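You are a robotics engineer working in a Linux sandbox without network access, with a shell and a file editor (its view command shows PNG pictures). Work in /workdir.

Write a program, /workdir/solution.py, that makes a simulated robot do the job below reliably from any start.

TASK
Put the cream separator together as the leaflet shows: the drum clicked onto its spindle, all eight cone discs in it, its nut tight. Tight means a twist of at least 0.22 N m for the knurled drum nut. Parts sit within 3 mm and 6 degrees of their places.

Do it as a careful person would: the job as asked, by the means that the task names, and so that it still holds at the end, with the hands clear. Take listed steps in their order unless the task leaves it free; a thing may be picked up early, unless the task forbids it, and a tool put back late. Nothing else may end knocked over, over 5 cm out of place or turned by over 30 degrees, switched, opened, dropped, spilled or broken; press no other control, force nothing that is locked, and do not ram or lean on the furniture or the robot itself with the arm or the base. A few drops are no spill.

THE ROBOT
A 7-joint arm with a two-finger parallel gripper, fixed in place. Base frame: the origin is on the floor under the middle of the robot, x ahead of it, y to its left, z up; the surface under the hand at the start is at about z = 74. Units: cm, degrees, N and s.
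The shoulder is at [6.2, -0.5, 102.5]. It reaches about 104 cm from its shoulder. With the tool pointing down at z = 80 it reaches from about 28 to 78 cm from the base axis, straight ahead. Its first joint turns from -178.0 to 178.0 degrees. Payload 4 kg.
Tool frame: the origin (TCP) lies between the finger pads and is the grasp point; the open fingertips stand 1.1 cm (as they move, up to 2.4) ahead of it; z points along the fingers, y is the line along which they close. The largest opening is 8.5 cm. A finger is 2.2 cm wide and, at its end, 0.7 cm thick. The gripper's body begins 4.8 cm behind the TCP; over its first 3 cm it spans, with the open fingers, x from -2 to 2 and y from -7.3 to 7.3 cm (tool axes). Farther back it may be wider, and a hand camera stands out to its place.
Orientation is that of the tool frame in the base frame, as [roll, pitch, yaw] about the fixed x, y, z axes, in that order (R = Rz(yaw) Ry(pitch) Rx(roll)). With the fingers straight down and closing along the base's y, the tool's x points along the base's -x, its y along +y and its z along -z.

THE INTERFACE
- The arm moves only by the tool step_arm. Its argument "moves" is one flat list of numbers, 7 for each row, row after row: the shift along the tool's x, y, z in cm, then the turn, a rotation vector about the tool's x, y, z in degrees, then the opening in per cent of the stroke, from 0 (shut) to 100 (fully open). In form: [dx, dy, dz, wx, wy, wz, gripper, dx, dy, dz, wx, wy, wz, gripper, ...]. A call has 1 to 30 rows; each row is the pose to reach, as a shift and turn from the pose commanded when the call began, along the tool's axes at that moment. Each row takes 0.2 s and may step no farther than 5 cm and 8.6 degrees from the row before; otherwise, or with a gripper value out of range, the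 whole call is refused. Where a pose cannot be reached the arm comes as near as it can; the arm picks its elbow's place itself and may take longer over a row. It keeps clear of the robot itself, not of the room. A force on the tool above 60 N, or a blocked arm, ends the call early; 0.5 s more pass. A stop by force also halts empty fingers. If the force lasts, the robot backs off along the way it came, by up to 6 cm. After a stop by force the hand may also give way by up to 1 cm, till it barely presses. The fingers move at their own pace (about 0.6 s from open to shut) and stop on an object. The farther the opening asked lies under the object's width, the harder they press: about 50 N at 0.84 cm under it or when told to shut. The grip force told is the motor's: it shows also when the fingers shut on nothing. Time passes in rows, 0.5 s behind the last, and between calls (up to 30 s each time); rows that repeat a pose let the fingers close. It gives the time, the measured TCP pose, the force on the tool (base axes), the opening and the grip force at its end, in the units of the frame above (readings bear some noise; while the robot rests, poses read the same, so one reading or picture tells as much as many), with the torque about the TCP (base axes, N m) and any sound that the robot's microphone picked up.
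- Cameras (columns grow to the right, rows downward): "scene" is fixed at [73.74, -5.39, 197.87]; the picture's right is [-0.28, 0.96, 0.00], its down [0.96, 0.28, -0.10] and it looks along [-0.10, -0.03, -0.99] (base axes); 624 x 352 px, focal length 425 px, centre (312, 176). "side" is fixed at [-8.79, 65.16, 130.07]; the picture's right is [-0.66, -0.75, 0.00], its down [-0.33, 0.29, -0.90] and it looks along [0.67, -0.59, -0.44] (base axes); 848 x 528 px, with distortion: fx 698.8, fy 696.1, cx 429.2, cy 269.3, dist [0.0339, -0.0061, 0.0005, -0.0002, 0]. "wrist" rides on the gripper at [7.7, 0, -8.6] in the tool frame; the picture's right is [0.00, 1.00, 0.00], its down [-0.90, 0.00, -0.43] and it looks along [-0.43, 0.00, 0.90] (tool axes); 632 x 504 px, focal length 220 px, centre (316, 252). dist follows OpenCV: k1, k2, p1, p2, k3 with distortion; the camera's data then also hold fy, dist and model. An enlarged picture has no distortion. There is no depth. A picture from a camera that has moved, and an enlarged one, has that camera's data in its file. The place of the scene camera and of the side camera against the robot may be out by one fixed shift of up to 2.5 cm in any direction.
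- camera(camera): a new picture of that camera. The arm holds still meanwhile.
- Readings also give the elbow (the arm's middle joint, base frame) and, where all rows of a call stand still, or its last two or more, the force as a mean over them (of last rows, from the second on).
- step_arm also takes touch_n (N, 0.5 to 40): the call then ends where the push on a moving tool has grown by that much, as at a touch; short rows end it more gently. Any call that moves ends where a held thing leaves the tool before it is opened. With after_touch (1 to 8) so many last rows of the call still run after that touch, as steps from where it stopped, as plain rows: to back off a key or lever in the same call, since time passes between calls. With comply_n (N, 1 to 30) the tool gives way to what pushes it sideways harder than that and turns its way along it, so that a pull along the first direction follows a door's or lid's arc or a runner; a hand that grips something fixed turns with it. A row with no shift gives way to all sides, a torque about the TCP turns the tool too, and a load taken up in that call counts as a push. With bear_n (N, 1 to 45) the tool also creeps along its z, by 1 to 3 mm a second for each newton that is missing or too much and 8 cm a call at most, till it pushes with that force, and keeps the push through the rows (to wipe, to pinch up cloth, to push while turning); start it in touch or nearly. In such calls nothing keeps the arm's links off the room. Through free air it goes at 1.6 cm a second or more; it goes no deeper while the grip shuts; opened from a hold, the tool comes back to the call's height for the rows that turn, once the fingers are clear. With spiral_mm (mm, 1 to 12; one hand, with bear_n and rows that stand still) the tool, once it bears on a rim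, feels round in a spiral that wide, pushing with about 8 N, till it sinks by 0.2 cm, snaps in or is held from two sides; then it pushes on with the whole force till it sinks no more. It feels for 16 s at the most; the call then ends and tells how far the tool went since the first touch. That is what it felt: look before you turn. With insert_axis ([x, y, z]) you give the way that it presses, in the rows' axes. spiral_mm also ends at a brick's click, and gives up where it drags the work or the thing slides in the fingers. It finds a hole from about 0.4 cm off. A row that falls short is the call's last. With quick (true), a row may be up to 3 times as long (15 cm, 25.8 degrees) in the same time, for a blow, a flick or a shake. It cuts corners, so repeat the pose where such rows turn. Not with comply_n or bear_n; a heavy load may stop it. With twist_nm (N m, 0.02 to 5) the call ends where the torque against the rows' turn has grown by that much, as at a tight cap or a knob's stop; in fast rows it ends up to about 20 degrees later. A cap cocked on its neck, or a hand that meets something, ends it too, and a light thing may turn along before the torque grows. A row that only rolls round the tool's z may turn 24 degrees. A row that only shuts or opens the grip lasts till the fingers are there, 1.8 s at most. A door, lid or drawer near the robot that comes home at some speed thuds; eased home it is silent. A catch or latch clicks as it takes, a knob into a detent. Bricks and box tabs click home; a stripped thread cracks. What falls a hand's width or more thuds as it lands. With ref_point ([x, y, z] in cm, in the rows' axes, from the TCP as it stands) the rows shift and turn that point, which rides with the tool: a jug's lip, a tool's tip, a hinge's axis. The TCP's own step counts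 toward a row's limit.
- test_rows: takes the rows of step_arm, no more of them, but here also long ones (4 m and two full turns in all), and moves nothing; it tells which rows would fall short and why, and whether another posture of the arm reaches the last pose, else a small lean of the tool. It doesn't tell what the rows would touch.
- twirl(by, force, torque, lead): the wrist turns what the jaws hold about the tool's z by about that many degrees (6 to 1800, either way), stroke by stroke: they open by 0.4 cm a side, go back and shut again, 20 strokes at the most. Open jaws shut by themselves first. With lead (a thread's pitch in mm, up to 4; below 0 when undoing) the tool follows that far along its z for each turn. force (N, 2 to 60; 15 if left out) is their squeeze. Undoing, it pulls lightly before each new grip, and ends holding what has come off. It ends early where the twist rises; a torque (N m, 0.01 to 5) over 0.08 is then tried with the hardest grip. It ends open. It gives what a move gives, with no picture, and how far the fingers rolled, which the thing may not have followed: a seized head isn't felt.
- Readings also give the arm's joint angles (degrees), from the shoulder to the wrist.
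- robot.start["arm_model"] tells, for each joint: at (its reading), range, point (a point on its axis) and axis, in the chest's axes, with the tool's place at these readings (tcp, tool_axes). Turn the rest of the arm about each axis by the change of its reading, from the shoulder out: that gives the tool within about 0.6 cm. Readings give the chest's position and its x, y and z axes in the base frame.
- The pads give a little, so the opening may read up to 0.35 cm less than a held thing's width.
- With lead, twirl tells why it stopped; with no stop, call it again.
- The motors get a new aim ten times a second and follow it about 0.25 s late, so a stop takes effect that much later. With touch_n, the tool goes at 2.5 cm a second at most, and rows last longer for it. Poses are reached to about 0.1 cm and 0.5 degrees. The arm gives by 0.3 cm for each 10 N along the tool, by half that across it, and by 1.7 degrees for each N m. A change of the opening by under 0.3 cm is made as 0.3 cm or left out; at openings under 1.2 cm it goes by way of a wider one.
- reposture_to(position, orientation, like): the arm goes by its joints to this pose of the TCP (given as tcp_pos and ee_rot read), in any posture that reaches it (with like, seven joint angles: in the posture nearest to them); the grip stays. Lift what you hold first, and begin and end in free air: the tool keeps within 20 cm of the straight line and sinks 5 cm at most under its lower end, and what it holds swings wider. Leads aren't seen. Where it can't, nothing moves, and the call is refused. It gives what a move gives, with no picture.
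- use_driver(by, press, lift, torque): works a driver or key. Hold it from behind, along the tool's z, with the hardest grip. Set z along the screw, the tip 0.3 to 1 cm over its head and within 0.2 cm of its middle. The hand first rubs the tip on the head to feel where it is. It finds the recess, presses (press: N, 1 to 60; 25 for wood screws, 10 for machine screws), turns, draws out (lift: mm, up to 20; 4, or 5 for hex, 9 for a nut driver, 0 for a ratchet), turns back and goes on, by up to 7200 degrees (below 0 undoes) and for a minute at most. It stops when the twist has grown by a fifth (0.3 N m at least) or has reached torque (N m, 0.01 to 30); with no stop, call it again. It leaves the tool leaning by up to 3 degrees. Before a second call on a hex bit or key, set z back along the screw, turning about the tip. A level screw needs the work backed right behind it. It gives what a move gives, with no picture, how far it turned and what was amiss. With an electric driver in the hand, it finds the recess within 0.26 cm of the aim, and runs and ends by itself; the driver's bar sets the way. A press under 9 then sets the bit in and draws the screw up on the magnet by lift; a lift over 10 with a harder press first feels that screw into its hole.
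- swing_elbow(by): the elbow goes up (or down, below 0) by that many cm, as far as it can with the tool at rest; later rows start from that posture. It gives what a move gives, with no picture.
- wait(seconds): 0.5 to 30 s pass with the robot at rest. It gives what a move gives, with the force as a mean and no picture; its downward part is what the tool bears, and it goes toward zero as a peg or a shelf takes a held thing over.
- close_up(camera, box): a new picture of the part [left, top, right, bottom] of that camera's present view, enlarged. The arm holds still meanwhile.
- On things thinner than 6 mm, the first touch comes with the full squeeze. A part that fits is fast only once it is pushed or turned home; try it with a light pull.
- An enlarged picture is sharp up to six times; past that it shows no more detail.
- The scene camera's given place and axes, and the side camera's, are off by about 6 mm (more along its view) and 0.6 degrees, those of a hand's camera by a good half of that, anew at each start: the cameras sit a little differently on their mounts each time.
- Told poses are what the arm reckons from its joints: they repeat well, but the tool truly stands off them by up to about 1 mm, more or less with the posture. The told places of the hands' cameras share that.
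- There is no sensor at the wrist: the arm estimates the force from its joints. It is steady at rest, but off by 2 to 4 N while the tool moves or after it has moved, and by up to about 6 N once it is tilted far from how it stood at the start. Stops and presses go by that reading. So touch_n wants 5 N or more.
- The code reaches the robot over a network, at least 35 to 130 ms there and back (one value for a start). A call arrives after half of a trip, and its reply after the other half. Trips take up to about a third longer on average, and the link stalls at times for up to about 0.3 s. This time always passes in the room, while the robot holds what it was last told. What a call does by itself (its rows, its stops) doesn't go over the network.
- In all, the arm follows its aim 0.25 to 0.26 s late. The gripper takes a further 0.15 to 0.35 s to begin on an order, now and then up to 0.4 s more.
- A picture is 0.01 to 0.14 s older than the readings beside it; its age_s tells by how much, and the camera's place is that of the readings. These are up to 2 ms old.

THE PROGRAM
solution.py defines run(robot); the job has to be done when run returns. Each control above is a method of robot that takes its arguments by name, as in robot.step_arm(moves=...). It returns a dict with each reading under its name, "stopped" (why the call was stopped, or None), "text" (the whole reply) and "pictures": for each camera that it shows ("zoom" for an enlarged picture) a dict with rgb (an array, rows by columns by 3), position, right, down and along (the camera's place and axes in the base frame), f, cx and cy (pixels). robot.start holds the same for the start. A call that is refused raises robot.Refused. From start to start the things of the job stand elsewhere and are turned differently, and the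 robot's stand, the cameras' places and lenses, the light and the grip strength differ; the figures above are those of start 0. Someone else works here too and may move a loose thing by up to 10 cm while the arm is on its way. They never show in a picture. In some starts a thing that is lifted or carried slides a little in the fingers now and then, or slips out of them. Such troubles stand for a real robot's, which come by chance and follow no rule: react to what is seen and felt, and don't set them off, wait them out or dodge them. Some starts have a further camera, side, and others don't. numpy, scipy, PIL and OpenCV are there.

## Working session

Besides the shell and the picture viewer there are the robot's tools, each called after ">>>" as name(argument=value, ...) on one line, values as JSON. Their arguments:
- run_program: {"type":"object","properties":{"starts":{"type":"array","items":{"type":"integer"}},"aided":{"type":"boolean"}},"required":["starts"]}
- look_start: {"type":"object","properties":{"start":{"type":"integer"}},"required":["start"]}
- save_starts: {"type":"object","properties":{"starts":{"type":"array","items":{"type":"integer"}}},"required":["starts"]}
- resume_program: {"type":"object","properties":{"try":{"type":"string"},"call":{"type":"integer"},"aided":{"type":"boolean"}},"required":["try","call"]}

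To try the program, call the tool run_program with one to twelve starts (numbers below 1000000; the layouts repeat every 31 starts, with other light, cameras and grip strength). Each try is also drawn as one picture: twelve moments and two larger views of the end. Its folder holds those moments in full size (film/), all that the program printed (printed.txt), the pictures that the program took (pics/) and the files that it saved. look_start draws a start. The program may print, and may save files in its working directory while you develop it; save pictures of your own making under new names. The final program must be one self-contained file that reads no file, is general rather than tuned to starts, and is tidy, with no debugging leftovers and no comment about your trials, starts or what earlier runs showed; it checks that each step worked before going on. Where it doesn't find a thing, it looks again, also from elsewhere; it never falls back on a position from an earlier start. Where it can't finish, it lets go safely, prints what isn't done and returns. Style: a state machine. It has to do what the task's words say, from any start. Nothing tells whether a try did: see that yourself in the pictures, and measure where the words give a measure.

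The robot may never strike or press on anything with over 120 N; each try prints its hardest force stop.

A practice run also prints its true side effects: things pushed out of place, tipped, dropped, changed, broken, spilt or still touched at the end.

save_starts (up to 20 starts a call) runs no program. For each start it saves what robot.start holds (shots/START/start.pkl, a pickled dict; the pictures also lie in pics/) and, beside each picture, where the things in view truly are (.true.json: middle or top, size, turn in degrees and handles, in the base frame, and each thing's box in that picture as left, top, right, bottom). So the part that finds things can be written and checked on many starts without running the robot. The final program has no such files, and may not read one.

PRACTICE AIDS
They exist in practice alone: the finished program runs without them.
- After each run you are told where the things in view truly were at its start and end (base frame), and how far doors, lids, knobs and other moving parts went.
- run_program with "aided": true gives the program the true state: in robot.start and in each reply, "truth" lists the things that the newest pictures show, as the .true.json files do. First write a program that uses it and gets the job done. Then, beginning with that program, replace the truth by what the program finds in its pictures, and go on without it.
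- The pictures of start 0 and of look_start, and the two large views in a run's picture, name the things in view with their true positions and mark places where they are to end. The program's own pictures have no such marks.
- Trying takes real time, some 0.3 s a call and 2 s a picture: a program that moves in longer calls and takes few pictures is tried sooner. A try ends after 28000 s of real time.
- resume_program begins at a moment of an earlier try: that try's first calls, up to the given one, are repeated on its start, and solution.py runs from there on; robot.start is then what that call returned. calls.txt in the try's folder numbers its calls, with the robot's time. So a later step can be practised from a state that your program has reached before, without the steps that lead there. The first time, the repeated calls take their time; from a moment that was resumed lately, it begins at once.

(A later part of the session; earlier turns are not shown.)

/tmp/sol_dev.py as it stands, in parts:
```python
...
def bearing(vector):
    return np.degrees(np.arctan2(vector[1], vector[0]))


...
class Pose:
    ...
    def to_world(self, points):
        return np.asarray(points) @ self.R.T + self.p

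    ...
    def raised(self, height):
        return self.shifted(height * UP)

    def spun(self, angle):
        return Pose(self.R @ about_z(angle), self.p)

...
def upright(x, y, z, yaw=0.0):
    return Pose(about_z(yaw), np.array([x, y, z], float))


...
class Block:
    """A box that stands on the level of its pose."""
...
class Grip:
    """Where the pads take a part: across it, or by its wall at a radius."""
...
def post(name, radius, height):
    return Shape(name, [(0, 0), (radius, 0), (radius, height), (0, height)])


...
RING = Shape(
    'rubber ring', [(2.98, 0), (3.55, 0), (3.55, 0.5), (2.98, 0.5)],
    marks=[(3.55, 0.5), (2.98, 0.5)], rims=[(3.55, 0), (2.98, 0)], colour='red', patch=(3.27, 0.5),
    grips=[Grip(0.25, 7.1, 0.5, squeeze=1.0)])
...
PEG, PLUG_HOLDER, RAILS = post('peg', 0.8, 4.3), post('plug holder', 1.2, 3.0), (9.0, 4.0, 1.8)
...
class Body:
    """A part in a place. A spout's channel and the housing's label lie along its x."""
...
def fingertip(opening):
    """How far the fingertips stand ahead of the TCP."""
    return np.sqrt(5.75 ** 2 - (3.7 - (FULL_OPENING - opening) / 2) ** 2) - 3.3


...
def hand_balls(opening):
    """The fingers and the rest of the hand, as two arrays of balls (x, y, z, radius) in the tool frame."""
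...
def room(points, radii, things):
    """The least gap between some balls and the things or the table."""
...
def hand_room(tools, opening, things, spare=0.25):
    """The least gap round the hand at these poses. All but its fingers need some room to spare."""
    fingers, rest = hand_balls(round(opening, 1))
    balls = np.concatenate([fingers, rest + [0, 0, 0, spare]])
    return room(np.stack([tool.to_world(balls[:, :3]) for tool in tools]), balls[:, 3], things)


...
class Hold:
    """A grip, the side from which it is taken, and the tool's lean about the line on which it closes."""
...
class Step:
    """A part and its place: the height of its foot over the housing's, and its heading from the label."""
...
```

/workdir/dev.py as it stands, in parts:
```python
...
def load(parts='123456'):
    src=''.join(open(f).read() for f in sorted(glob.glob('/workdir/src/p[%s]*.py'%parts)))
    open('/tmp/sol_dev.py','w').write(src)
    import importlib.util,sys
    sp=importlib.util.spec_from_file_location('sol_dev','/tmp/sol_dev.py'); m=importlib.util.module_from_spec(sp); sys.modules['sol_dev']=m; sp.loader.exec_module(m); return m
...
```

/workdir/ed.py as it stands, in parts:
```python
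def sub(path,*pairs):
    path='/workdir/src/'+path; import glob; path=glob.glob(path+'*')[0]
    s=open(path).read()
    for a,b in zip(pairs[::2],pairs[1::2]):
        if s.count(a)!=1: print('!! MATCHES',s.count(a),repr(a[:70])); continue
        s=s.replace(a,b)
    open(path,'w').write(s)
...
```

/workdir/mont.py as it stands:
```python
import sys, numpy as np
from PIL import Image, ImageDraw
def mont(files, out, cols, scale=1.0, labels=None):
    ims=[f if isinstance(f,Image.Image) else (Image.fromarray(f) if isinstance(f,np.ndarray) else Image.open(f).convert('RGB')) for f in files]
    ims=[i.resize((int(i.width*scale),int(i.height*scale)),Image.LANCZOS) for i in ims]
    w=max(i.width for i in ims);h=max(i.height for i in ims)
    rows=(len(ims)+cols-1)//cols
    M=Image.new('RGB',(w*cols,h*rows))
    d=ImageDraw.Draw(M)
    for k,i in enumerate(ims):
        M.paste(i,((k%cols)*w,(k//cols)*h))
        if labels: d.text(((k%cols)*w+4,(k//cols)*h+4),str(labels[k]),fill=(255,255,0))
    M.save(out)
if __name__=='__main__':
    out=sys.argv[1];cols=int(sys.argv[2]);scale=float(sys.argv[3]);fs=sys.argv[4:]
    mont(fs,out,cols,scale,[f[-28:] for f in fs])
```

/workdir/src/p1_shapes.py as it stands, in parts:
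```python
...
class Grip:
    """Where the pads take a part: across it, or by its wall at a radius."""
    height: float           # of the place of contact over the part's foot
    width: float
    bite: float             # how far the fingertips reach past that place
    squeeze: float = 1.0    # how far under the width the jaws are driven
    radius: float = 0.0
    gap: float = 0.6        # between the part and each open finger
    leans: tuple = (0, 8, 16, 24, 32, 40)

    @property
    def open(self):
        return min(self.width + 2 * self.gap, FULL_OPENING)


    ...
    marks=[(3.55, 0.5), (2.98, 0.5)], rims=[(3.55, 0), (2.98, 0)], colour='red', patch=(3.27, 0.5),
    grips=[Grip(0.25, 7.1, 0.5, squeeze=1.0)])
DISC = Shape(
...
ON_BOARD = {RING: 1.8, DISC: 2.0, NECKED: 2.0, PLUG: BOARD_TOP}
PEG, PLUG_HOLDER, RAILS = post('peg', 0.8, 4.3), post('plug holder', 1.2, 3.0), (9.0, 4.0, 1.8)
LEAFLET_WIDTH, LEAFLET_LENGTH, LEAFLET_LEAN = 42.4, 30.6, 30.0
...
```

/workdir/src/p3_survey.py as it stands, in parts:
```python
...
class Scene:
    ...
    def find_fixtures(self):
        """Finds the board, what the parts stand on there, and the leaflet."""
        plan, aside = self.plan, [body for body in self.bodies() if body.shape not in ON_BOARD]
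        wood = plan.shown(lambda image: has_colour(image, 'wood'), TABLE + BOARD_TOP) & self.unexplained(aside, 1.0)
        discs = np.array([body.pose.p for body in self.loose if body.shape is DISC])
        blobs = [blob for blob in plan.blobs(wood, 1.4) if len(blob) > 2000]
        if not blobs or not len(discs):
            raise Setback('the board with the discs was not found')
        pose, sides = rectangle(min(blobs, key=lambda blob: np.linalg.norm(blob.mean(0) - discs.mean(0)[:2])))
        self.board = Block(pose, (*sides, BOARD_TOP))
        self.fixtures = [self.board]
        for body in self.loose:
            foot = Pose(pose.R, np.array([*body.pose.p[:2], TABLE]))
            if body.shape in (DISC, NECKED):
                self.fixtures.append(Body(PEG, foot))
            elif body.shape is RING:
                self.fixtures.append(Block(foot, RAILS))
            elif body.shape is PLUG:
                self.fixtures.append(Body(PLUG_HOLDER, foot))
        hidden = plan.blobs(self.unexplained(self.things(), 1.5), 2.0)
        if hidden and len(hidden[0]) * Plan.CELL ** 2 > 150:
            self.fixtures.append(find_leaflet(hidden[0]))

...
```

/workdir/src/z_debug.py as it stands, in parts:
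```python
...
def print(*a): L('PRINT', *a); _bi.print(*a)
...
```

```bash
cd /workdir && cat src/p4_arm.py src/p5_plan.py
```

```text
# ---------------------------------------------------------------- the arm

SHOULDER = np.array([6.0, 0.0, 102.5])
UPPER_ARM, FOREARM, WRIST_TO_TCP = 42.1, 31.45, 30.95
JOINT_LIMITS = np.array([175, 126, 175, 145, 175, 117, 175.0])
REACH = 71.8                # of the wrist from the shoulder, short of a stretched elbow


def pose_at(joints):
    upper = about_z(joints[0]) @ about_y(joints[1])
    fore = upper @ about_z(-joints[2]) @ about_y(joints[3])
    tool = fore @ about_z(-joints[4]) @ about_y(joints[5]) @ about_z(180 - joints[6])
    return Pose(tool, SHOULDER + UPPER_ARM * upper[:, 2] + FOREARM * fore[:, 2] + WRIST_TO_TCP * tool[:, 2])


def wrist_of(tool):
    return tool.p - WRIST_TO_TCP * tool.axis - SHOULDER


def posture(tool):
    """The joint angles for a tool pose, with the elbow up; None if it is out of reach."""
    wrist = wrist_of(tool)
    span = np.linalg.norm(wrist)
    if not 20 < span < REACH or np.hypot(*wrist[:2]) < 12:
        return None
    elbow = np.degrees(np.arccos((span ** 2 - UPPER_ARM ** 2 - FOREARM ** 2) / (2 * UPPER_ARM * FOREARM)))
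    shoulder = angle_between(wrist / span, UP) - np.degrees(np.arcsin(FOREARM * np.sin(np.radians(elbow)) / span))
    hand = (about_z(bearing(wrist)) @ about_y(shoulder + elbow)).T @ tool.R @ about_z(180)
    roll = wrap(2 * bearing(hand[:, 2])) / 2
    bent = about_z(-roll) @ hand
    pitch = np.degrees(np.arctan2(bent[0, 2], bent[2, 2]))
    joints = np.array([bearing(wrist), shoulder, 0, elbow, -roll, pitch, -bearing((about_y(-pitch) @ bent)[:, 0])])
    return joints if np.all(np.abs(joints) < JOINT_LIMITS - 5) else None


def strain(joints):
    """A cost for postures near the joints' limits or with a stretched elbow."""
    margins = np.append(JOINT_LIMITS - np.abs(joints), joints[3] - 15)
    return np.sum(np.maximum(0, 1 - margins / 30) ** 2) * 3 + (joints[6] / 180) ** 2 + (joints[4] / 120) ** 2


def within_reach(tool):
    """The pose itself, or the nearest one at its height that the wrist reaches."""
    wrist = wrist_of(tool)
    out = np.hypot(*wrist[:2])
    nearest, farthest = np.sqrt(np.maximum(np.array([29.0, REACH - 0.5]) ** 2 - wrist[2] ** 2, 15.0 ** 2))
    return tool.shifted((np.clip(out, nearest, farthest) - out) * unit(wrist * [1, 1, 0]))


def subdivided(poses, step, angle):
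    """The poses that follow the first one, filled in so that no step is longer than given."""
    filled = []
    for a, b in zip(poses, poses[1:]):
        count = int(max(1, *np.ceil(np.array(a.gap(b)) / [step, angle])))
        filled += [a.toward(b, k / count) for k in range(1, count + 1)]
    return filled


class Arm:
    """The robot's controls, in terms of tool poses in the base frame."""

    def __init__(self, robot):
        self.robot = robot
        self.mount = Mount(robot.start)
        self.reply = robot.start
        self.aim = self.pose
        self.opening = FULL_OPENING

    @property
    def pose(self):
        return tool_pose(self.reply)

    @property
    def joints(self):
        return np.array(self.reply['joint angles'], float)

    @property
    def width(self):
        return self.reply['width']

    def call(self, control, **arguments):
        """Runs a control after which the arm's aim is where it stands."""
        try:
            self.reply = getattr(self.robot, control)(**arguments)
        except self.robot.Refused as refusal:
            raise Setback(f'{control} was refused: {refusal}')
        self.aim = self.pose
        return self.reply

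    def follow(self, poses, step=3.0, angle=6.0, **options):
        """Moves through the poses. Returns why it was stopped on the way, if it was."""
        waiting = subdivided([self.aim, *poses], step, angle)
        while waiting:
            batch, waiting = waiting[:30], waiting[30:]
            rows = [[*self.aim.to_local(pose.p), *turn_vector(self.aim.R.T @ pose.R), 100 * self.opening / FULL_OPENING]
                    for pose in batch]
            stopped = self.call('step_arm', moves=[float(value) for row in rows for value in row], **options)['stopped']
            if stopped:
                return stopped
            if np.all(np.array(batch[-1].gap(self.pose)) < [0.25, 1.2]):
                self.aim = batch[-1].toward(self.pose, 0.3)
        return None

    def go(self, *poses, **options):
        """Moves through the poses, with nothing expected in the way."""
        stopped = self.follow(poses, **options)
        if stopped:
            raise Setback(f'the arm was stopped: {stopped}')

    def settle(self, pose):
        """Goes to a pose and makes up for what is missing."""
        self.go(pose, step=1.5)
        for _ in range(2):
            if np.any(np.array(pose.gap(self.pose)) > [0.08, 0.6]):
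                self.go(self.aim * self.pose.inverse() * self.pose.toward(pose, 0.8))

    def set_opening(self, opening):
        self.opening = float(np.clip(opening, 0, FULL_OPENING))
        self.follow([self.aim] * 2)

    def repost(self, pose):
        """Goes by the joints to a pose in free air, with the elbow up."""
        angles = Rotation.from_matrix(pose.R).as_euler('xyz', degrees=True)
        self.call('reposture_to', position=pose.p.tolist(), orientation=angles.tolist(), like=posture(pose).tolist())

    def picture(self, points=None):
        """A picture of the hand camera, enlarged to the points if some are given."""
        box = np.array([[72, 0], [560, 389.0]])
        if points is not None:
            lens, seen = self.robot.start['pictures']['wrist'], (self.pose * self.mount.pose).to_local(points)
            size = np.array(lens['rgb'].shape[1::-1])
            pixels = np.clip([lens['cx'], lens['cy']] + lens['f'] * seen[:, :2] / np.maximum(seen[:, 2:], 1), 0, size)
            half = size / 2 * np.clip((np.ptp(pixels, axis=0) / size).max(), 0.2, 1)
            middle = np.clip((pixels.min(0) + pixels.max(0)) / 2, half, size - half)
            box = np.array([middle - half, middle + half])
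        reply = self.robot.close_up(camera='wrist', box=[int(round(value)) for value in box.ravel()])
        return Picture(reply['pictures']['zoom'], self.mount, self.width)

    def picture_of(self, body, margin=1.5):
        skin = body.pose.to_world(body.shape.skin)
        return self.picture(skin + margin * unit(skin - body.middle))

    def viewpoint(self, point, distance, yaw=0.0, lean=12.0, aside=0.0):
        """A tool pose from which the camera sees a point. At a lean of 12 it looks straight down on it."""
        R = about_z(bearing(point - SHOULDER) + 180 + yaw) @ DOWN @ about_y(lean)
        sight = R @ about_y(-12) @ turn([aside, 0, 0]) @ UP
        return within_reach(Pose(R, point - distance * sight - R @ self.mount.told.p))


# ---------------------------------------------------------------- planning

def room(points, radii, things):
    """The least gap between some balls and the things or the table."""
    gaps = [(points[..., 2] - radii).min() - TABLE]
    rough = points.reshape(-1, 3)[::7]
    for thing in things:
        if thing.distance(rough).min() < 9:
            gaps.append((thing.distance(points) - radii).min())
    return min(gaps)


def hand_room(tools, opening, things, spare=0.25):
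    """The least gap round the hand at these poses. All but its fingers need some room to spare."""
    fingers, rest = hand_balls(round(opening, 1))
    balls = np.concatenate([fingers, rest + [0, 0, 0, spare]])
    return room(np.stack([tool.to_world(balls[:, :3]) for tool in tools]), balls[:, 3], things)


def part_room(poses, shape, things):
    return room(np.stack([pose.to_world(shape.skin) for pose in poses]), 0.0, things)


@dataclass(frozen=True)
class Hold:
    """A grip, the side from which it is taken, and the tool's lean about the line on which it closes."""
    grip: Grip
    side: float
    lean: float

    @property
    def tool(self):
        """The tool's pose in the part's frame."""
        R = about_z(self.side) @ DOWN @ about_y(self.lean)
        contact = about_z(self.side) @ [0, self.grip.radius, self.grip.height]
        return Pose(R, contact - (fingertip(self.grip.width) - self.grip.bite) * R[:, 2])


@dataclass
class Station:
    """Where the hand takes a part or lets it go."""
    hold: Hold
    part: Pose
    rise: float         # how high over it the hand comes and leaves
    drop: float         # how far over its place the part is let go, as the hand gets no lower
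    cost: float

    @property
    def tool(self):
        return self.part * self.hold.tool


def levelled(body):
    """The pose of a body, spun so that its y is level, unless its heading matters."""
    pose = body.pose
    if body.shape.nose:
        return pose
    return pose.spun(-bearing(pose.R[:, 0]) if pose.tilt < 5 else bearing(pose.R[2]) + 180)


class Planner:
    """Chooses holds that suit both ends of a move, and ways on which nothing is touched."""

    def __init__(self, scene):
        self.scene = scene

    def station(self, shape, pose, hold, rise, things, drops):
        tool = pose * hold.tool
        if abs(tool.R[2, 1]) > 0.3 or tool.axis[2] > 0.05:
            return None
        postures = [posture(tool), posture(tool.raised(rise))]
        if any(joints is None for joints in postures):
            return None
        for drop in np.arange(drops[0], drops[1] + 0.1, 0.4):
            gap = hand_room([tool.raised(drop)], hold.grip.width, things)
            if gap > 0.1:
                break
        else:
            return None
        way = [tool.raised(height) for height in np.linspace(drop, rise, 7)]
        gap = min(gap + 0.3, hand_room(way, hold.grip.open, things))
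        if gap < 0.1 or hand_room(way, hold.grip.open, [Body(shape, pose.raised(drop))]) < 0.05:
            return None
        cost = max(map(strain, postures)) + (angle_between(-tool.axis, UP) / 25) ** 2 + 0.5 * drop + 0.5 / min(gap, 2.0)
        return Station(hold, pose, rise, drop, cost)

    def stations(self, body, grip, lean, rise, things, drops=(0, 0)):
        """The stations for a grip and a lean, from all sides that work."""
        pose = levelled(body)
        sides = np.arange(0, 360, 15) if pose.tilt < 20 or pose.tilt > 160 else (0, 180)
        found = (self.station(body.shape, pose, Hold(grip, side, lean), rise, things, drops) for side in sides)
        return [station for station in found if station]

    def transfer(self, body, goal, rise, drops=(0, 0), max_lean=180):
        """The best pair of stations for moving a body to a goal, or None."""
        shape, things, best = body.shape, self.scene.things(but=body), None
        grips = [replace(grip, radius=radius) for grip in shape.grips for radius in {grip.radius, -grip.radius}]
        options = [(grip, lean) for grip in grips for size in grip.leans if size <= max_lean for lean in {size, -size}]

        def least_cost(option):
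            return sum(((pose.tilt - abs(option[1])) / 25) ** 2 for pose in (body.pose, goal))

        for grip, lean in sorted(options, key=least_cost):
            if best and least_cost((grip, lean)) > best[0] - 0.5:
                break
            picks = self.stations(body, grip, lean, PICK_RISE, things)
            places = self.stations(Body(shape, goal), grip, lean, rise, things, drops) if picks else []
            for pick, place in itertools.product(picks, places):
                if not shape.nose or pick.hold.side == place.hold.side:
                    cost = pick.cost + place.cost
                    if not best or cost < best[0]:
                        best = cost, pick, place
        return best and best[1:]

    def free_spots(self, body, radius):
        """Places on the bare table with that much room round them, the handiest first."""
        scene, plan = self.scene, self.scene.plan
        inside = ndimage.distance_transform_edt(scene.top)[::10, ::10] * Plan.CELL
        places = np.dstack([plan.xy[::10, ::10], np.full(inside.shape, TABLE + 0.5)])
        gaps = np.min([inside + 1] + [thing.distance(places + z * UP) for thing in scene.things(but=body)
                                      for z in (0, 3, 7)], axis=0)
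        cost = (np.abs(np.linalg.norm(places[..., :2] - SHOULDER[:2], axis=-1) - 52) / 6) ** 2 \
            + np.linalg.norm(places - body.middle, axis=-1) / 15 - np.minimum(gaps - radius, 7) / 1.5
        spots = []
        for place in places[gaps > radius][np.argsort(cost[gaps > radius])]:
            if all(np.linalg.norm(place[:2] - spot) > 7 for spot in spots):
                spots.append(place[:2])
        return spots[:6]

    def stopover(self, body, direct):
        """A move to a spot on the table from which the part can go on; direct(body) plans its last move."""
        shape = body.shape
        for spot in self.free_spots(body, shape.radius + (5.0 if shape.blocks else 1.5)):
            for yaw in bearing(body.pose.R[:, 0]) + np.array([0, 60, -60, 120, -120, 180] if shape.nose else [0]):
                goal = upright(*spot, TABLE, yaw)
                move = self.transfer(body, goal, STOPOVER_RISE)
                if move and self.supposing(body, goal, direct):
                    return move
        return None

    def turnabout(self, body, onward):
        """A move that lays a lying part down again, in a way from which onward(body) finds a plan."""
        rest = body.shape.rests()[2]
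        for spot, yaw in itertools.product(self.free_spots(body, body.shape.height / 2 + 2)[:3], (90, -90, 0, 45, -45)):
            goal = upright(0, 0, TABLE, bearing(spot - SHOULDER[:2]) + yaw) * rest
            goal = goal.shifted([*(spot - Body(body.shape, goal).middle[:2]), 0])
            move = self.transfer(body, goal, STOPOVER_RISE)
            if move and self.supposing(body, goal, onward):
                return move
        return None

    @staticmethod
    def supposing(body, pose, plan):
        """What a plan would be if the body stood at that pose."""
        kept, body.pose = body.pose, pose
        try:
            return plan(body)
        finally:
            body.pose = kept

    def route(self, start, joints, goal, opening, held=None):
        """Tool poses that lead up, across by the joints, and down to the goal. held is a body in the tool's frame."""
        things, target = self.scene.things(), posture(goal)
        if target is None:
            raise Setback('a place is out of reach')
        count = int(np.abs(target - joints).max() / 6) + 2
        across = [start, *(pose_at(between) for between in np.linspace(joints, target, count)[1:-1]), goal]
        for level in np.arange(min(start.p[2], goal.p[2]), TABLE + 58, 1.5):
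            way = [within_reach(tool.raised(max(0.0, level - tool.p[2]))) for tool in across]
            tools = [way[0], *subdivided(way, 2.0, 8.0)]
            if hand_room(tools, opening, things) > 1.2 and (
                    held is None or part_room([tool * held.pose for tool in tools], held.shape, things) > 1.0):
                return [way[0], *way, way[-1], goal]
        raise Setback('no free way was found')


PICK_RISE, STOPOVER_RISE = 6.0, 4.0
```

```bash
cd /workdir && cat src/p6_job.py src/z_debug.py; cat lg.sh show.py mkexp.py rl.py ed.py
```

```text
# ---------------------------------------------------------------- the job

@dataclass
class Step:
    """A part and its place: the height of its foot over the housing's, and its heading from the label."""
    shape: Shape
    height: float
    heading: float = 0.0
    drops: tuple = (0.0, 0.0)   # how far it may slide down the drum's tube by itself, at least and at most


DISC_PITCH = 0.6
STEPS = [
    Step(DRUM, 6.3), Step(RING, 8.7, drops=(0.7, 1.5)),
    *(Step(DISC, 9.15 + k * DISC_PITCH, drops=(0.2, 4.6)) for k in range(8)),
    Step(NECKED, 9.15 + 8 * DISC_PITCH, drops=(0.0, 0.8)), Step(HOOD, 9.2), Step(NUT, 18.0),
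    Step(MILK, 9.5, heading=-60), Step(CREAM, 17.1, heading=60), Step(CHAMBER, 19.9), Step(FLOAT, 20.2),
    Step(TANK, 22.9), Step(PLUG, 23.2)]
SEARCH_ORDER = [TANK, MILK, CREAM, CHAMBER, FLOAT, NECKED, RING, PLUG, DISC, HOOD, NUT, DRUM]
NUT_TORQUE = 0.35


class State(Enum):
    SURVEY = auto()
    CHOOSE = auto()
    PLAN = auto()
    APPROACH = auto()
    GRASP = auto()
    CARRY = auto()
    SET = auto()
    CHECK = auto()
    RECOVER = auto()
    FINISH = auto()


class Job:
    """The state machine. Each state is a method that returns the next state."""

    def __init__(self, robot):
        self.arm = Arm(robot)
        self.scene = Scene()
        self.planner = Planner(self.scene)
        self.steps = list(STEPS)
        self.part = None            # the body that is being worked on
        self.pick = self.place = None
        self.final = False          # whether this move ends in the part's place
        self.held = None            # the part, in the tool's frame
        self.setbacks = 0

    def run(self):
        state = State.SURVEY
        while state is not None:
            try:
                state = getattr(self, state.name.lower())()
            except Setback as setback:
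                print(f'{state.name.lower()}: {setback}')
                self.setbacks += 1
                state = State.FINISH

    # ------------------------------------------------------------ states

    def survey(self):
        arm, scene = self.arm, self.scene
        arm.opening = 0.0
        arm.go(arm.pose.raised(max(0.0, TABLE + 40 - arm.pose.p[2])))
        views = [Pose(about_z(180) @ DOWN @ about_y(13), np.array([47, y, TABLE + 44])) for y in (-42, -14, 14, 42)]
        arm.repost(views[0])
        pictures = []
        for view in views:
            arm.go(view, step=4.5)
            pictures.append(arm.picture())
        scene.lay_out(pictures)
        self.calibrate()
        scene.lay_out(pictures)
        for shape in SEARCH_ORDER[:-1]:
            scene.find_standing(shape, self.missing(shape), [ON_BOARD.get(shape, 0.0)])
        scene.find_fixtures()
        for shape in SEARCH_ORDER:
            if self.missing(shape):
                scene.find_fallen(shape)
        return State.CHOOSE

    def choose(self):
        if not self.steps:
            return State.FINISH
        parts = [body for body in self.scene.loose if body.shape is self.steps[0].shape]
        if not parts:
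            raise Setback(f'the {self.steps[0].shape.name} was not found')
        self.part = min(parts, key=lambda body: np.linalg.norm(body.middle - self.scene.stack[0].middle))
        if self.part.pose.tilt > 20:
            self.inspect(self.part)
        return State.PLAN

    def plan(self):
        planner = self.planner
        move = self.final_move(self.part)
        self.final = move is not None
        move = move or planner.stopover(self.part, self.final_move)
        if not move and self.part.pose.tilt > 20:
            move = planner.turnabout(self.part, lambda body: planner.stopover(body, self.final_move))
        if not move:
            raise Setback(f'no hold was found for the {self.part.shape.name}')
        self.pick, self.place = move
        return State.APPROACH

    def approach(self):
        arm, part = self.arm, self.part
        arm.opening = self.pick.hold.grip.open
        self.travel(self.pick.tool.raised(self.pick.rise))
        pictures = [arm.picture_of(part, 2.5)]
        self.locate(part, pictures, 1.5)
        arm.go(self.grasp_pose().raised(2.5))
        pictures.append(arm.picture_of(part))
        self.locate(part, pictures, 0.3)
        return State.GRASP

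    def grasp(self):
        arm, part, grip = self.arm, self.part, self.pick.hold.grip
        tool = self.grasp_pose()
        arm.go(tool.raised(2.2))
        if arm.follow([tool], step=0.4, touch_n=9):
            raise Setback(f'the fingers met something beside the {part.shape.name}')
        arm.settle(tool)
        arm.set_opening(grip.width - grip.squeeze)
        self.held = Body(part.shape, arm.pose.inverse() * part.pose)
        self.scene.loose.remove(part)
        self.check_grip()
        arm.go(tool.raised(self.pick.rise), step=1.2)
        self.measure_held()
        return State.CARRY

    def carry(self):
        self.travel(self.set_pose().raised(self.place.rise))
        self.measure_held()
        return State.SET

    def set(self):
        arm, place, part = self.arm, self.place, self.part
        tool = self.set_pose()
        arm.settle(tool.raised(place.rise - 0.7))
        if self.final and part.shape is NUT:
            arm.follow([tool], step=0.2, touch_n=5)
            arm.call('twirl', by=1800, force=20, torque=NUT_TORQUE, lead=1.5)
        else:
            arm.follow([tool.raised(place.drop + 0.5)], step=0.5, touch_n=7) \
                or arm.follow([tool.raised(place.drop - 0.05)], step=0.2, touch_n=6)
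        if self.final and part.shape is DRUM:
            for _ in range(6):
                arm.follow([arm.aim] * 5, bear_n=45)
                if 'snap' in arm.reply['text']:
                    break
        part.pose = (arm.pose * self.held.pose)
        arm.set_opening(place.hold.grip.open)
        self.held = None
        arm.go(arm.aim.raised(max(tool.p[2] + place.rise - arm.aim.p[2], 4.0)), step=1.5)
        return State.CHECK

    def check(self):
        part, scene = self.part, self.scene
        part.pose = self.place.part
        self.locate(part, [self.arm.picture_of(part)], 0.5, slack=(0.3, 0.3, 0.5, 3, 3))
        if not self.final:
            scene.loose.append(part)
            return State.PLAN
        scene.stack.append(Body(part.shape, self.goal()))
        self.steps.pop(0)
        return State.CHOOSE

    def finish(self):
        self.arm.follow([within_reach(self.arm.pose.raised(8))])
        if self.steps:
            print('not done:', ', '.join(dict.fromkeys(step.shape.name for step in self.steps)))
        return None

    # ------------------------------------------------------------ looking

    def missing(self, shape):
        return sum(step.shape is shape for step in self.steps) - sum(body.shape is shape for body in self.scene.loose)

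    def calibrate(self):
        """Finds the housing, and from several views of it the camera's true place on the hand."""
        arm, scene = self.arm, self.scene
        found = scene.plan.standing(HOUSING, TABLE)
        if not found:
            raise Setback('the housing was not found')
        housing, pictures = found[0][0], []
        scene.stack = [housing]
        for view in ((28, 88, 8, -30), (26, 60, 30, 0), (36, 0, 12, 0), (26, -40, -12, 0), (24, -88, 12, 0)):
            self.travel(arm.viewpoint(housing.pose.p + 8 * UP, *view))
            pictures.append(arm.picture_of(housing))
        housing = best_shift(housing, pictures[2:3], level_shifts(1.2, 0.1))[0]
        found = fit(housing, pictures, (1, 1, 0.1, 0.01, 0.01), reach=0.8, free_mount=True)
        if found.support < 0.7:
            raise Setback('the views of the housing do not agree')
        scene.stack = [headed(found.body, pictures)[0]]

    def inspect(self, body):
        """Takes a closer look at a part from two sides."""
        pictures = []
        for yaw in (-45, 45):
            self.travel(self.arm.viewpoint(body.middle, 27, yaw))
            pictures.append(self.arm.picture_of(body, 3.0))
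        self.locate(body, pictures, 1.5, slack=(0.5, 0.5, 0.5, 5, 5))

    def locate(self, body, pictures, reach, slack=(0.4, 0.4, 0.3, 1.5, 1.5)):
        """Corrects the pose of a body from pictures of it."""
        others = self.scene.bodies(but=body)
        guess = best_shift(body, pictures, level_shifts(reach, 0.1), others)[0]
        found = fit(guess, pictures, slack, others, reach=0.3)
        if found.support < 0.4:
            raise Setback(f'the {body.shape.name} is not where it was')
        body.pose = (headed(found.body, pictures, others, 25)[0] if body.shape.nose else found.body).pose

    def check_grip(self):
        if abs(self.arm.width - self.pick.hold.grip.width + 0.15) > 0.45 and self.part.shape is not RING:
            raise Setback(f'the {self.part.shape.name} is not in the fingers')

    def measure_held(self):
        """Finds out how the part sits in the fingers."""
        self.check_grip()
        body = Body(self.held.shape, self.arm.pose * self.held.pose)
        pictures = [self.arm.picture_of(body)]
        found = fit(body, pictures, (0.3, 0.3, 0.3, 3, 3), reach=0.4)
        if found.support < 0.4:
            raise Setback(f'the {body.shape.name} does not sit right in the fingers')
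        body = headed(found.body, pictures, within=25)[0] if body.shape.nose else found.body
        self.held = Body(body.shape, pictures[0].hand.inverse() * body.pose)

    # ------------------------------------------------------------ moving

    def goal(self):
        step = self.steps[0]
        return self.scene.stack[0].pose.raised(step.height).spun(step.heading)

    def final_move(self, body):
        """The stations for taking a part straight to its place, or None."""
        if body.pose.tilt > 20:
            return None
        goal = self.goal()
        rise = max(other.top for other in self.scene.stack) - goal.p[2] + 1.5
        return self.planner.transfer(body, goal, rise, self.steps[0].drops, 0 if body.shape is NUT else 40)

    def grasp_pose(self):
        """The planned hold, on the part as it was last seen."""
        planned, seen = self.pick.part, self.part.pose
        moved = Pose(swing(planned.axis, seen.axis) @ planned.R, seen.p)
        tool = moved * self.pick.hold.tool
        return Pose(self.pick.tool.R, tool.p) if planned.gap(moved)[1] < 3 else tool

    def set_pose(self):
        """The tool pose that puts the part, as it sits in the fingers, where it is to go."""
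        goal, held, planned = self.place.part, self.held.pose, self.place.tool.R
        R = goal.R @ held.R.T if self.held.shape.nose else swing(planned @ held.axis, goal.axis) @ planned
        return Pose(R, goal.p - R @ held.p)

    def travel(self, goal):
        arm = self.arm
        arm.go(*self.planner.route(arm.pose, arm.joints, goal, max(arm.opening, arm.width), self.held))


def run(robot):
    Job(robot).run()


# ================================================================ development only
import pickle as _pk, time as _tm, builtins as _bi
from PIL import Image as _Im
np.set_printoptions(precision=2, suppress=True, linewidth=200)
_log = open('log.txt', 'w', buffering=1)
_n = {'pic': 0, 'call': 0, 'job': None}
def L(*a): _bi.print(*a, file=_log)
def print(*a): L('PRINT', *a); _bi.print(*a)
_call = Arm.call
def call(self, control, **a):
    want = None
    if control == 'step_arm':
        m = a['moves'][-7:]; want = self.aim * Pose(turn(m[3:6]), np.array(m[:3]))
    r = _call(self, control, **a); _n['call'] += 1
    if 'snap' in r['text']: L(list(r))
    opts = {k: v for k, v in a.items() if k not in ('moves', 'position', 'orientation', 'like')}
    extra = [l for l in r['text'].split('\n') if not l.startswith(('time', 'tcp_pos', 'ee_rot', 'contact_f', 'wrist_t', 'width', 'grasp_f', 'joint', 'elbow', 'chest'))]
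    L('  c%d t%.0f %s%s %s p%s%s F%s w%.2f/%.0f q%s %s' % (_n['call'], r['time'], control[:5], len(a.get('moves', [])) // 7 or '', opts or '', self.pose.p - 74 * UP,
      '' if want is None else ' e%s %.1f' % (self.pose.p - want.p, want.gap(self.pose)[1]), np.round(r['contact_force']).astype(int), r['width'], r['grasp_force'], np.round(self.joints).astype(int), ' | '.join(extra)[:400]))
    return r
Arm.call = call
_pic = Arm.picture
def picture(self, points=None):
    p = _pic(self, points); _n['pic'] += 1; _n['call'] += 1; p.n = _n['pic']
    _Im.fromarray(p.rgb).save('i%03d.jpg' % p.n, quality=95)
    c = p.hand * p.mount.told
    _pk.dump(dict(position=c.p, right=c.R[:, 0], down=c.R[:, 1], along=c.R[:, 2], f=p.f, cx=p.centre[0] + .5, cy=p.centre[1] + .5, width=self.width, err=(p.mount.error.R, p.mount.error.p), told=(p.mount.told.R, p.mount.told.p)), open('i%03d.pkl' % p.n, 'wb'))
    return p
Arm.picture = picture
_fit = fit
_fits = []
def fit(body, pictures, slack, others=(), **k):
    f = _fit(body, pictures, slack, others, **k); j = _n['job']; b = f.body
    rel = b.pose.p - j.scene.stack[0].pose.p if j.scene.stack else b.pose.p
    if len(pictures) != 4: L('  fit %s i%s sup %.2f n%d p%s rel%s moved%s tilt %.1f' % (b.shape.name, [p.n for p in pictures], f.support, f.count, b.pose.p - 74 * UP, rel, b.pose.p - body.pose.p, b.pose.tilt))
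    _fits.append((b.shape.name, [p.n for p in pictures], b.pose.R, b.pose.p, f.support, [(o.shape.name, o.pose.R, o.pose.p) for o in others]))
    _pk.dump(_fits, open('fits.pkl', 'wb'))
    return f
def _wrap_state(name):
    f = getattr(Job, name)
    def g(self):
        _n['job'] = self; t = _tm.process_time()
        L('%s %s (c%d)' % (name.upper(), self.steps[0].shape.name if self.steps else '', _n['call']))
        r = f(self)
        if name == 'plan': L('  plan final=%s %s | %s side %s drop %s rise %.1f cost %.1f %.1f cpu %.1f' % (self.final, 'side %d lean %d r%.0f' % (self.pick.hold.side, self.pick.hold.lean, self.pick.hold.grip.radius), self.place.part.p, self.place.hold.side, self.place.drop, self.place.rise, self.pick.cost, self.place.cost, _tm.process_time() - t))
        if name == 'survey': L('  mount', self.arm.mount.error.p, turn_vector(self.arm.mount.error.R), 'housing', self.scene.stack[0].pose.p, 'label %.0f' % bearing(self.scene.stack[0].pose.R[:, 0]), [(b.shape.name, np.round(b.pose.p[:2]).tolist(), round(b.pose.tilt)) for b in self.scene.loose])
        if name in ('grasp', 'carry') and self.held: L('  held', self.held.pose.p - self.pick.hold.tool.inverse().p, '%.1f' % angle_between(self.held.pose.axis, self.pick.hold.tool.inverse().axis))
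        return r
    setattr(Job, name, g)
for _s in State:
    if hasattr(Job, _s.name.lower()): _wrap_state(_s.name.lower())
#!/bin/bash
# lg.sh RUN FROM TO : the log between two patterns, shortened
sed -n "/$2/,/$3/p" runs/$1/log.txt | sed -E 's/mean force: \[[^]]*\]( \| )?//; s/ q\[[^]]*\]//; s/the force on the tool changed by as much as was asked.*as the tool got/TOUCH/; s/ +/ /g; s/\[ /[/g; s/ \]/]/g' | cut -c1-${W:-230}
"""show.py RUN n1 n2 a:b ... : the program's pictures with the fits drawn in"""
from rl import *
import sys
R=Run(sys.argv[1]); ims=[];L=[]
ns=[a for a in sys.argv[2:] if not a.startswith('-')]
for n in [n for a in ns for n in (range(int(a.split(':')[0]),int(a.split(':')[1])+1) if ':' in a else [int(a)])]:
    try: p=R.pic(n)
    except FileNotFoundError: continue
    f=R.fit(n)
    if f and '-raw' not in sys.argv: ims.append(overlay(S,p,[f[0]],f[1])); L.append('%d %s %.2f'%(n,f[0].shape.name,f[2]))
    else: ims.append(p.rgb); L.append(n)
cols=min(len(ims),4 if len(ims)>6 or len(ims)==4 else 3)
mont(ims,'v/a.png',cols,1 if len(ims)<3 else .8 if cols==3 else .65,L)
"""mkexp.py RUN bodyfile : an experiment that starts from a resumed moment, with the run's camera mount"""
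from rl import *
import sys
R=Run(sys.argv[1])
src=''.join(open(f).read() for f in sorted(glob.glob('/workdir/src/p[1-9]*.py')))+open('/workdir/src/z_debug.py').read()
src+=f'''
def mk(robot):
    class W: pass
    w=W(); w.Refused=robot.Refused
    for k in ('step_arm','close_up','reposture_to','twirl','wait','camera'): setattr(w,k,getattr(robot,k))
    w.start=dict(robot.start); w.start['pictures']=robot.camera(camera='wrist')['pictures']
    if 'tcp_pos' not in w.start: w.start.update({{k:v for k,v in robot.wait(seconds=.5).items() if k!='pictures'}})
    J=Job(w); _n['job']=J; m=J.arm.mount
    m.told=Pose(np.array({R.m.told.R.tolist()}),np.array({R.m.told.p.tolist()})); m.error=Pose(np.array({R.m.error.R.tolist()}),np.array({R.m.error.p.tolist()}))
    return J
'''+open(sys.argv[2]).read()
open('/workdir/solution.py','w').write(src)
from dev import *
S=load('123456')
np.set_printoptions(precision=2,suppress=True,linewidth=200)
shapes={v.name:v for v in vars(S).values() if isinstance(v,S.Shape)}
class Run:
    def __init__(s,name):
        s.d=glob.glob('/workdir/runs/'+name)[0]; s.i=int(s.d.split('start')[1].split('_')[0])
        s.fits=pickle.load(open(s.d+'/fits.pkl','rb'))
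        last=sorted(glob.glob(s.d+'/i*.pkl'))[-1]; p=pickle.load(open(last,'rb'))
        s.m=S.Mount(start(s.i)); s.m.error=S.Pose(*p['err'])
        if 'told' in p: s.m.told=S.Pose(*p['told'])
    def pic(s,n):
        p=pickle.load(open(f'{s.d}/i{n:03d}.pkl','rb')); p['rgb']=np.array(Image.open(f'{s.d}/i{n:03d}.jpg'))
        return S.Picture(p,s.m,p['width'])
    def fit(s,n):
        f=[f for f in s.fits if n in f[1]]
        if not f: return None
        f=f[-1]; return S.Body(shapes[f[0]],S.Pose(f[2],f[3])),[S.Body(shapes[o[0]],S.Pose(o[1],o[2])) for o in f[5] if o[0] in shapes],f[4]
def sub(path,*pairs):
    path='/workdir/src/'+path; import glob; path=glob.glob(path+'*')[0]
    s=open(path).read()
    for a,b in zip(pairs[::2],pairs[1::2]):
        if s.count(a)!=1: print('!! MATCHES',s.count(a),repr(a[:70])); continue
        s=s.replace(a,b)
    open(path,'w').write(s)
def between(path,a,b,new):
    path='/workdir/src/'+path; import glob; path=glob.glob(path+'*')[0]
    s=open(path).read(); i=s.index(a); j=s.index(b,i+1) if b else len(s); open(path,'w').write(s[:i]+new+s[j:])
```

```bash
cd /workdir; ls runs; cat exp.py; cat t5.py dev.py
```

```text
002_start0
004_start0
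005_start0
006_start0
006_start1
007_start10
007_start11
007_start12
007_start13
007_start2
007_start3
007_start4
007_start5
007_start6
007_start7
007_start8
007_start9
008_start0
008_start8
009_start8
010_start8
011_start8
def run(robot):
    J=mk(robot); a=J.arm; J.scene.stack=[Body(HOUSING,upright(58.33,2.14,74.07,180))]
    ring=Body(RING,upright(58.43,31.42,75.87,6)); J.scene.loose=[]
    a.opening=8.52; a.go(a.pose.raised(3))
    for name,h in (('A',Hold(Grip(.25,7.1,1.0,squeeze=.8),180,0)),('B',Hold(Grip(.25,7.1,1.0,squeeze=1.8),180,0)),
                   ('C',Hold(Grip(.25,.7,.8,radius=3.2,gap=.5),90,0)),('D',Hold(Grip(.25,.7,.45,radius=3.2,gap=.5),90,32))):
        L(name); a.opening=h.grip.open; J.travel((ring.pose*h.tool).raised(5)); J.locate(ring,[a.picture_of(ring)],1.0)
        ring.pose=upright(*ring.pose.p[:2],75.87,6); t=ring.pose*h.tool
        a.go(t.raised(2)); a.follow([t],step=.4,touch_n=8); a.settle(t); a.set_opening(h.grip.width-h.grip.squeeze)
        a.picture_of(ring); a.go(t.raised(2),step=.7); a.call('wait',seconds=4); a.picture_of(Body(RING,ring.pose.raised(2)))
        a.go(t.raised(.1),step=.7); a.set_opening(h.grip.open); a.go(t.raised(5))
from dev import *
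import sys
S=load('123456')
np.set_printoptions(precision=1,suppress=True,linewidth=200)
rng=np.random.default_rng(0)
for k in range(200):
    q=np.array([rng.uniform(-60,60),rng.uniform(10,70),0,rng.uniform(40,120),rng.uniform(-80,80),rng.uniform(-100,100),rng.uniform(-160,160)])
    r=S.posture(S.pose_at(q))
    assert r is not None and np.abs(r-q).max()<1e-4,(q,r)
class Rb: pass
for i in map(int,sys.argv[1:]):
    rb=Rb(); rb.start=start(i); J=S.Job(rb); sc=J.scene
    ps=ovs(S,i); sc.lay_out(ps)
    H=sc.plan.standing(S.HOUSING,74)[0][0]
    H=S.fit(H,ps,(1,1,.1,.01,.01),reach=.8,free_mount=True).body; H.pose=H.pose.spun(180); sc.stack=[H]
    for sh in S.SEARCH_ORDER[:-1]: sc.find_standing(sh,J.missing(sh),[S.ON_BOARD.get(sh,0)])
    sc.find_fixtures(); sc.find_fallen(S.DRUM); J.inspect=lambda b:None
    print('START',i,H.pose.p)
    while J.steps:
        try:
            J.choose()
            while True:
                t=time.time(); J.plan()
                if J.part.shape is not S.DISC or J.pick.hold.lean or not J.final: print('  %-14s %s lean %4d side %3d/%3d drop %.1f cost %.1f %.1f  %.1fs'%(J.part.shape.name,'final' if J.final else 'stop ',J.pick.hold.lean,J.pick.hold.side,J.place.hold.side,J.place.drop,J.pick.cost,J.place.cost,time.time()-t), '' if J.final else J.place.part.p)
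                J.part.pose=J.place.part
                if J.final: break
            sc.loose.remove(J.part)
        except S.Setback as e: print('  !!',e)
        sc.stack.append(S.Body(J.steps[0].shape,J.goal())); J.steps.pop(0)
import glob, pickle, json, time
from PIL import Image
from mont import mont
def load(parts='123456'):
    src=''.join(open(f).read() for f in sorted(glob.glob('/workdir/src/p[%s]*.py'%parts)))
    open('/tmp/sol_dev.py','w').write(src)
    import importlib.util,sys
    sp=importlib.util.spec_from_file_location('sol_dev','/tmp/sol_dev.py'); m=importlib.util.module_from_spec(sp); sys.modules['sol_dev']=m; sp.loader.exec_module(m); return m
import numpy as np, cv2
def start(i): return pickle.load(open(f'/workdir/shots/{i%31}/start.pkl','rb'))
def pic(S,path,mount,w=None):
    p=pickle.load(open(path+'.pkl','rb')); p['rgb']=np.array(Image.open(path+'.png').convert('RGB'))
    return S.Picture(p,mount,p['width'] if w is None else w)
def ovs(S,i):
    m=S.Mount(start(i)); d=glob.glob(f'/workdir/runs/00[67]_start{i}')[0]
    return [pic(S,f'{d}/ov{k}',m) for k in range(3)]
def truth(i):
    T={}
    for c in ('scene','side','wrist'):
        for t in json.load(open(f'/workdir/shots/{i%31}/pics/000_{c}.true.json'))['things']: T[(t['name'],tuple(t['centre']))]=t
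    return list(T.values())
def overlay(S,p,bodies,others=(),k=1,img=None,col=(255,0,255)):
    if img is None:
        img=cv2.resize(p.rgb,None,fx=k,fy=k,interpolation=cv2.INTER_CUBIC).copy()
        e=cv2.morphologyEx(cv2.resize(p.free,None,fx=k,fy=k),cv2.MORPH_GRADIENT,np.ones((2,2)))>0; img[e]=(0,255,255)
    for b in bodies:
        pts,_=S.visible_edges(p,b,[o for o in others if o is not b])
        for u in p.project(pts): cv2.circle(img,tuple(int(round(x)) for x in (u+.5)*k-.5),1,col,-1)
    return img
```

View /workdir/start0/pics/000_side.png

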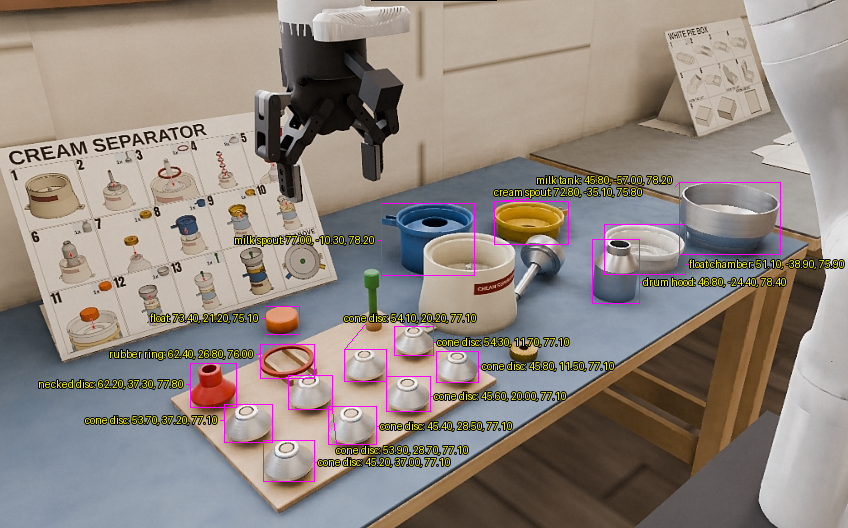

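View /workdir/start0/pics/000_scene.png

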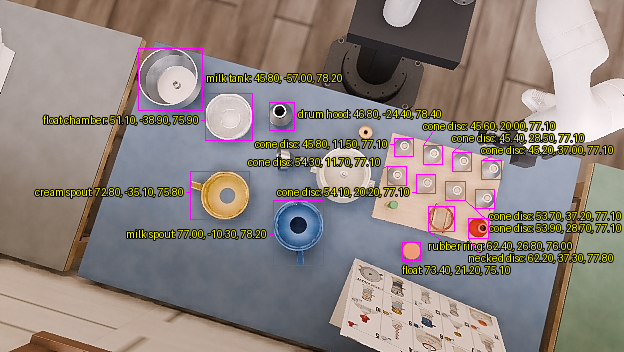

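```bash
cd /workdir && cp -r src src_ctx2 && cat > e1.py <<'EOF'
from ed import *
sub('p1',
"""    gap: float = 0.6        # between the part and each open finger
""","""    gap: float = 0.6        # between the part and each open finger
    corner: float = 0.0     # how far that place lies off the middle of a leaning pad, toward its lower corner
""",
"""    grips=[Grip(0.25, 7.1, 0.5, squeeze=1.0)])""",
"""    grips=[Grip(0.25, 0.75, 0.4, radius=3.24, gap=0.35, corner=0.5, leans=(32, 36, 40, 44))])""",
"""PEG, PLUG_HOLDER, RAILS = post('peg', 0.8, 4.3), post('plug holder', 1.2, 3.0), (9.0, 4.0, 1.8)""",
"""PEG, PLUG_HOLDER = post('peg', 0.8, 4.3), post('plug holder', 1.2, 3.0)
RAIL, RAIL_OFFSET = (7.7, 0.5, 1.8), 1.75""")
sub('p3',
"""                self.fixtures.append(Block(foot, RAILS))""",
"""                self.fixtures += [Block(foot * upright(0, side * RAIL_OFFSET, 0), RAIL) for side in (-1, 1)]""")
sub('p5',
"""        return Pose(R, contact - (fingertip(self.grip.width) - self.grip.bite) * R[:, 2])""",
"""        on_pad = [-np.sign(self.lean) * self.grip.corner, 0, fingertip(self.grip.width) - self.grip.bite]
        return Pose(R, contact - R @ on_pad)""",
'''def levelled(body):
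    """The pose of a body, spun so that its y is level, unless its heading matters."""
    pose = body.pose
    if body.shape.nose:
        return pose
    return pose.spun(-bearing(pose.R[:, 0]) if pose.tilt < 5 else bearing(pose.R[2]) + 180)
''','''def squared(body, yaw):
    """The pose of a body whose heading does not matter, spun to a yaw or, if it is tilted, so that its y is level."""
    pose = body.pose
    if body.shape.nose:
        return pose
    return pose.spun(yaw - bearing(pose.R[:, 0]) if pose.tilt < 5 else bearing(pose.R[2]) + 180)
''',
"pose = levelled(body)","pose = squared(body, bearing(self.scene.board.pose.R[:, 0]))")
sub('p6',"Step(RING, 8.7, drops=(0.7, 1.5))","Step(RING, 8.7, drops=(0.4, 2.4))")
EOF
python3 e1.py; sed -i "s/if J.part.shape is not S.DISC or J.pick.hold.lean or not J.final:/if J.part.shape.name in SHOW or not J.final:/; s/^class Rb: pass/class Rb: pass\nimport os; SHOW=os.environ.get('SHOW','rubber ring').split(',')/" t5.py; time python3 t5.py 8 0 1 2 3
```

```text
START 8 [58.5  1.8 74. ]
  !! no hold was found for the rubber ring
START 0 [58.3 -3.1 74. ]
  drum base      stop  lean -106 side   0/  0 drop 0.0 cost 0.5 0.7  0.5s [ 57.7 -27.6  78.1]
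  drum base      stop  lean   82 side 180/135 drop 0.0 cost 2.9 12.1  0.2s [ 60. -22.  74.]
  !! no hold was found for the rubber ring
START 1 [58.1 -2.4 74. ]
  drum base      stop  lean   82 side 180/135 drop 0.0 cost 3.7 13.2  0.2s [ 56. -20.  74.]
  !! no hold was found for the rubber ring
START 2 [62.7 -2.7 74. ]
  drum base      stop  lean   58 side 180/120 drop 0.0 cost 5.1 7.0  0.2s [ 52. -14.  74.]
  !! no hold was found for the rubber ring
  drum nut       stop  lean    8 side 165/150 drop 0.0 cost 1.6 1.6  0.4s [ 50. -16.  74.]
START 3 [53.6 12.1 74. ]
  drum base      stop  lean   66 side 180/255 drop 0.0 cost 4.3 8.1  0.3s [ 56. -10.  74.]
  !! no hold was found for the rubber ring
real	3m0.046s
user	2m57.534s
sys	0m3.343s
```

```bash
cd /workdir && cat > t8.py <<'EOF'
from dev import *
S=load('123456'); np.set_printoptions(precision=2,suppress=True,linewidth=200)
H=S.Body(S.HOUSING,S.upright(58,2,74,180)); D=S.Body(S.DRUM,H.pose.raised(6.3)); goal=H.pose.raised(8.7)
g=S.RING.grips[0]
for lean in (32,40,48,56):
  h=S.Hold(g,0,lean); t=goal*h.tool
  for op in (g.width,g.open):
    f,r=S.hand_balls(round(op,1))
    print(lean,op,[ (round(S.room(t.raised(d).to_world(f[:,:3]),f[:,3],[D]),2),round(S.room(t.raised(d).to_world(r[:,:3]),r[:,3],[D]),2),round(S.hand_room([t.raised(d)],op,[H]),2)) for d in (.4,1.2,2.0)],
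     'self %.2f'%S.hand_room([t],op,[S.Body(S.RING,goal)]))
EOF
python3 t8.py | sed 's/np.float[0-9]*//g'
```

```text
32 0.75 [((-0.31), (0.05), (1.11)), ((0.25), (0.05), (1.32)), ((0.67), (0.05), (1.7))] self 0.07
32 1.45 [((-0.46), (-0.03), (0.8)), ((-0.03), (-0.03), (1.02)), ((0.39), (-0.03), (1.46))] self 0.28
40 0.75 [((-0.39), (0.65), (1.05)), ((0.23), (0.65), (1.32)), ((0.65), (0.65), (1.7))] self 0.05
40 1.45 [((-0.48), (0.57), (0.78)), ((-0.05), (0.57), (1.02)), ((0.37), (0.57), (1.46))] self 0.33
48 0.75 [((-0.39), (1.17), (0.53)), ((0.23), (1.17), (1.25)), ((0.65), (1.17), (1.67))] self 0.05
48 1.45 [((-0.48), (1.09), (0.42)), ((-0.05), (1.09), (1.0)), ((0.37), (1.09), (1.43))] self 0.27
56 0.75 [((-0.43), (1.65), (0.02)), ((0.21), (1.65), (0.71)), ((0.63), (1.65), (1.47))] self -0.04
56 1.45 [((-0.49), (1.57), (-0.12)), ((-0.06), (1.57), (0.64)), ((0.35), (1.57), (1.42))] self 0.15
```

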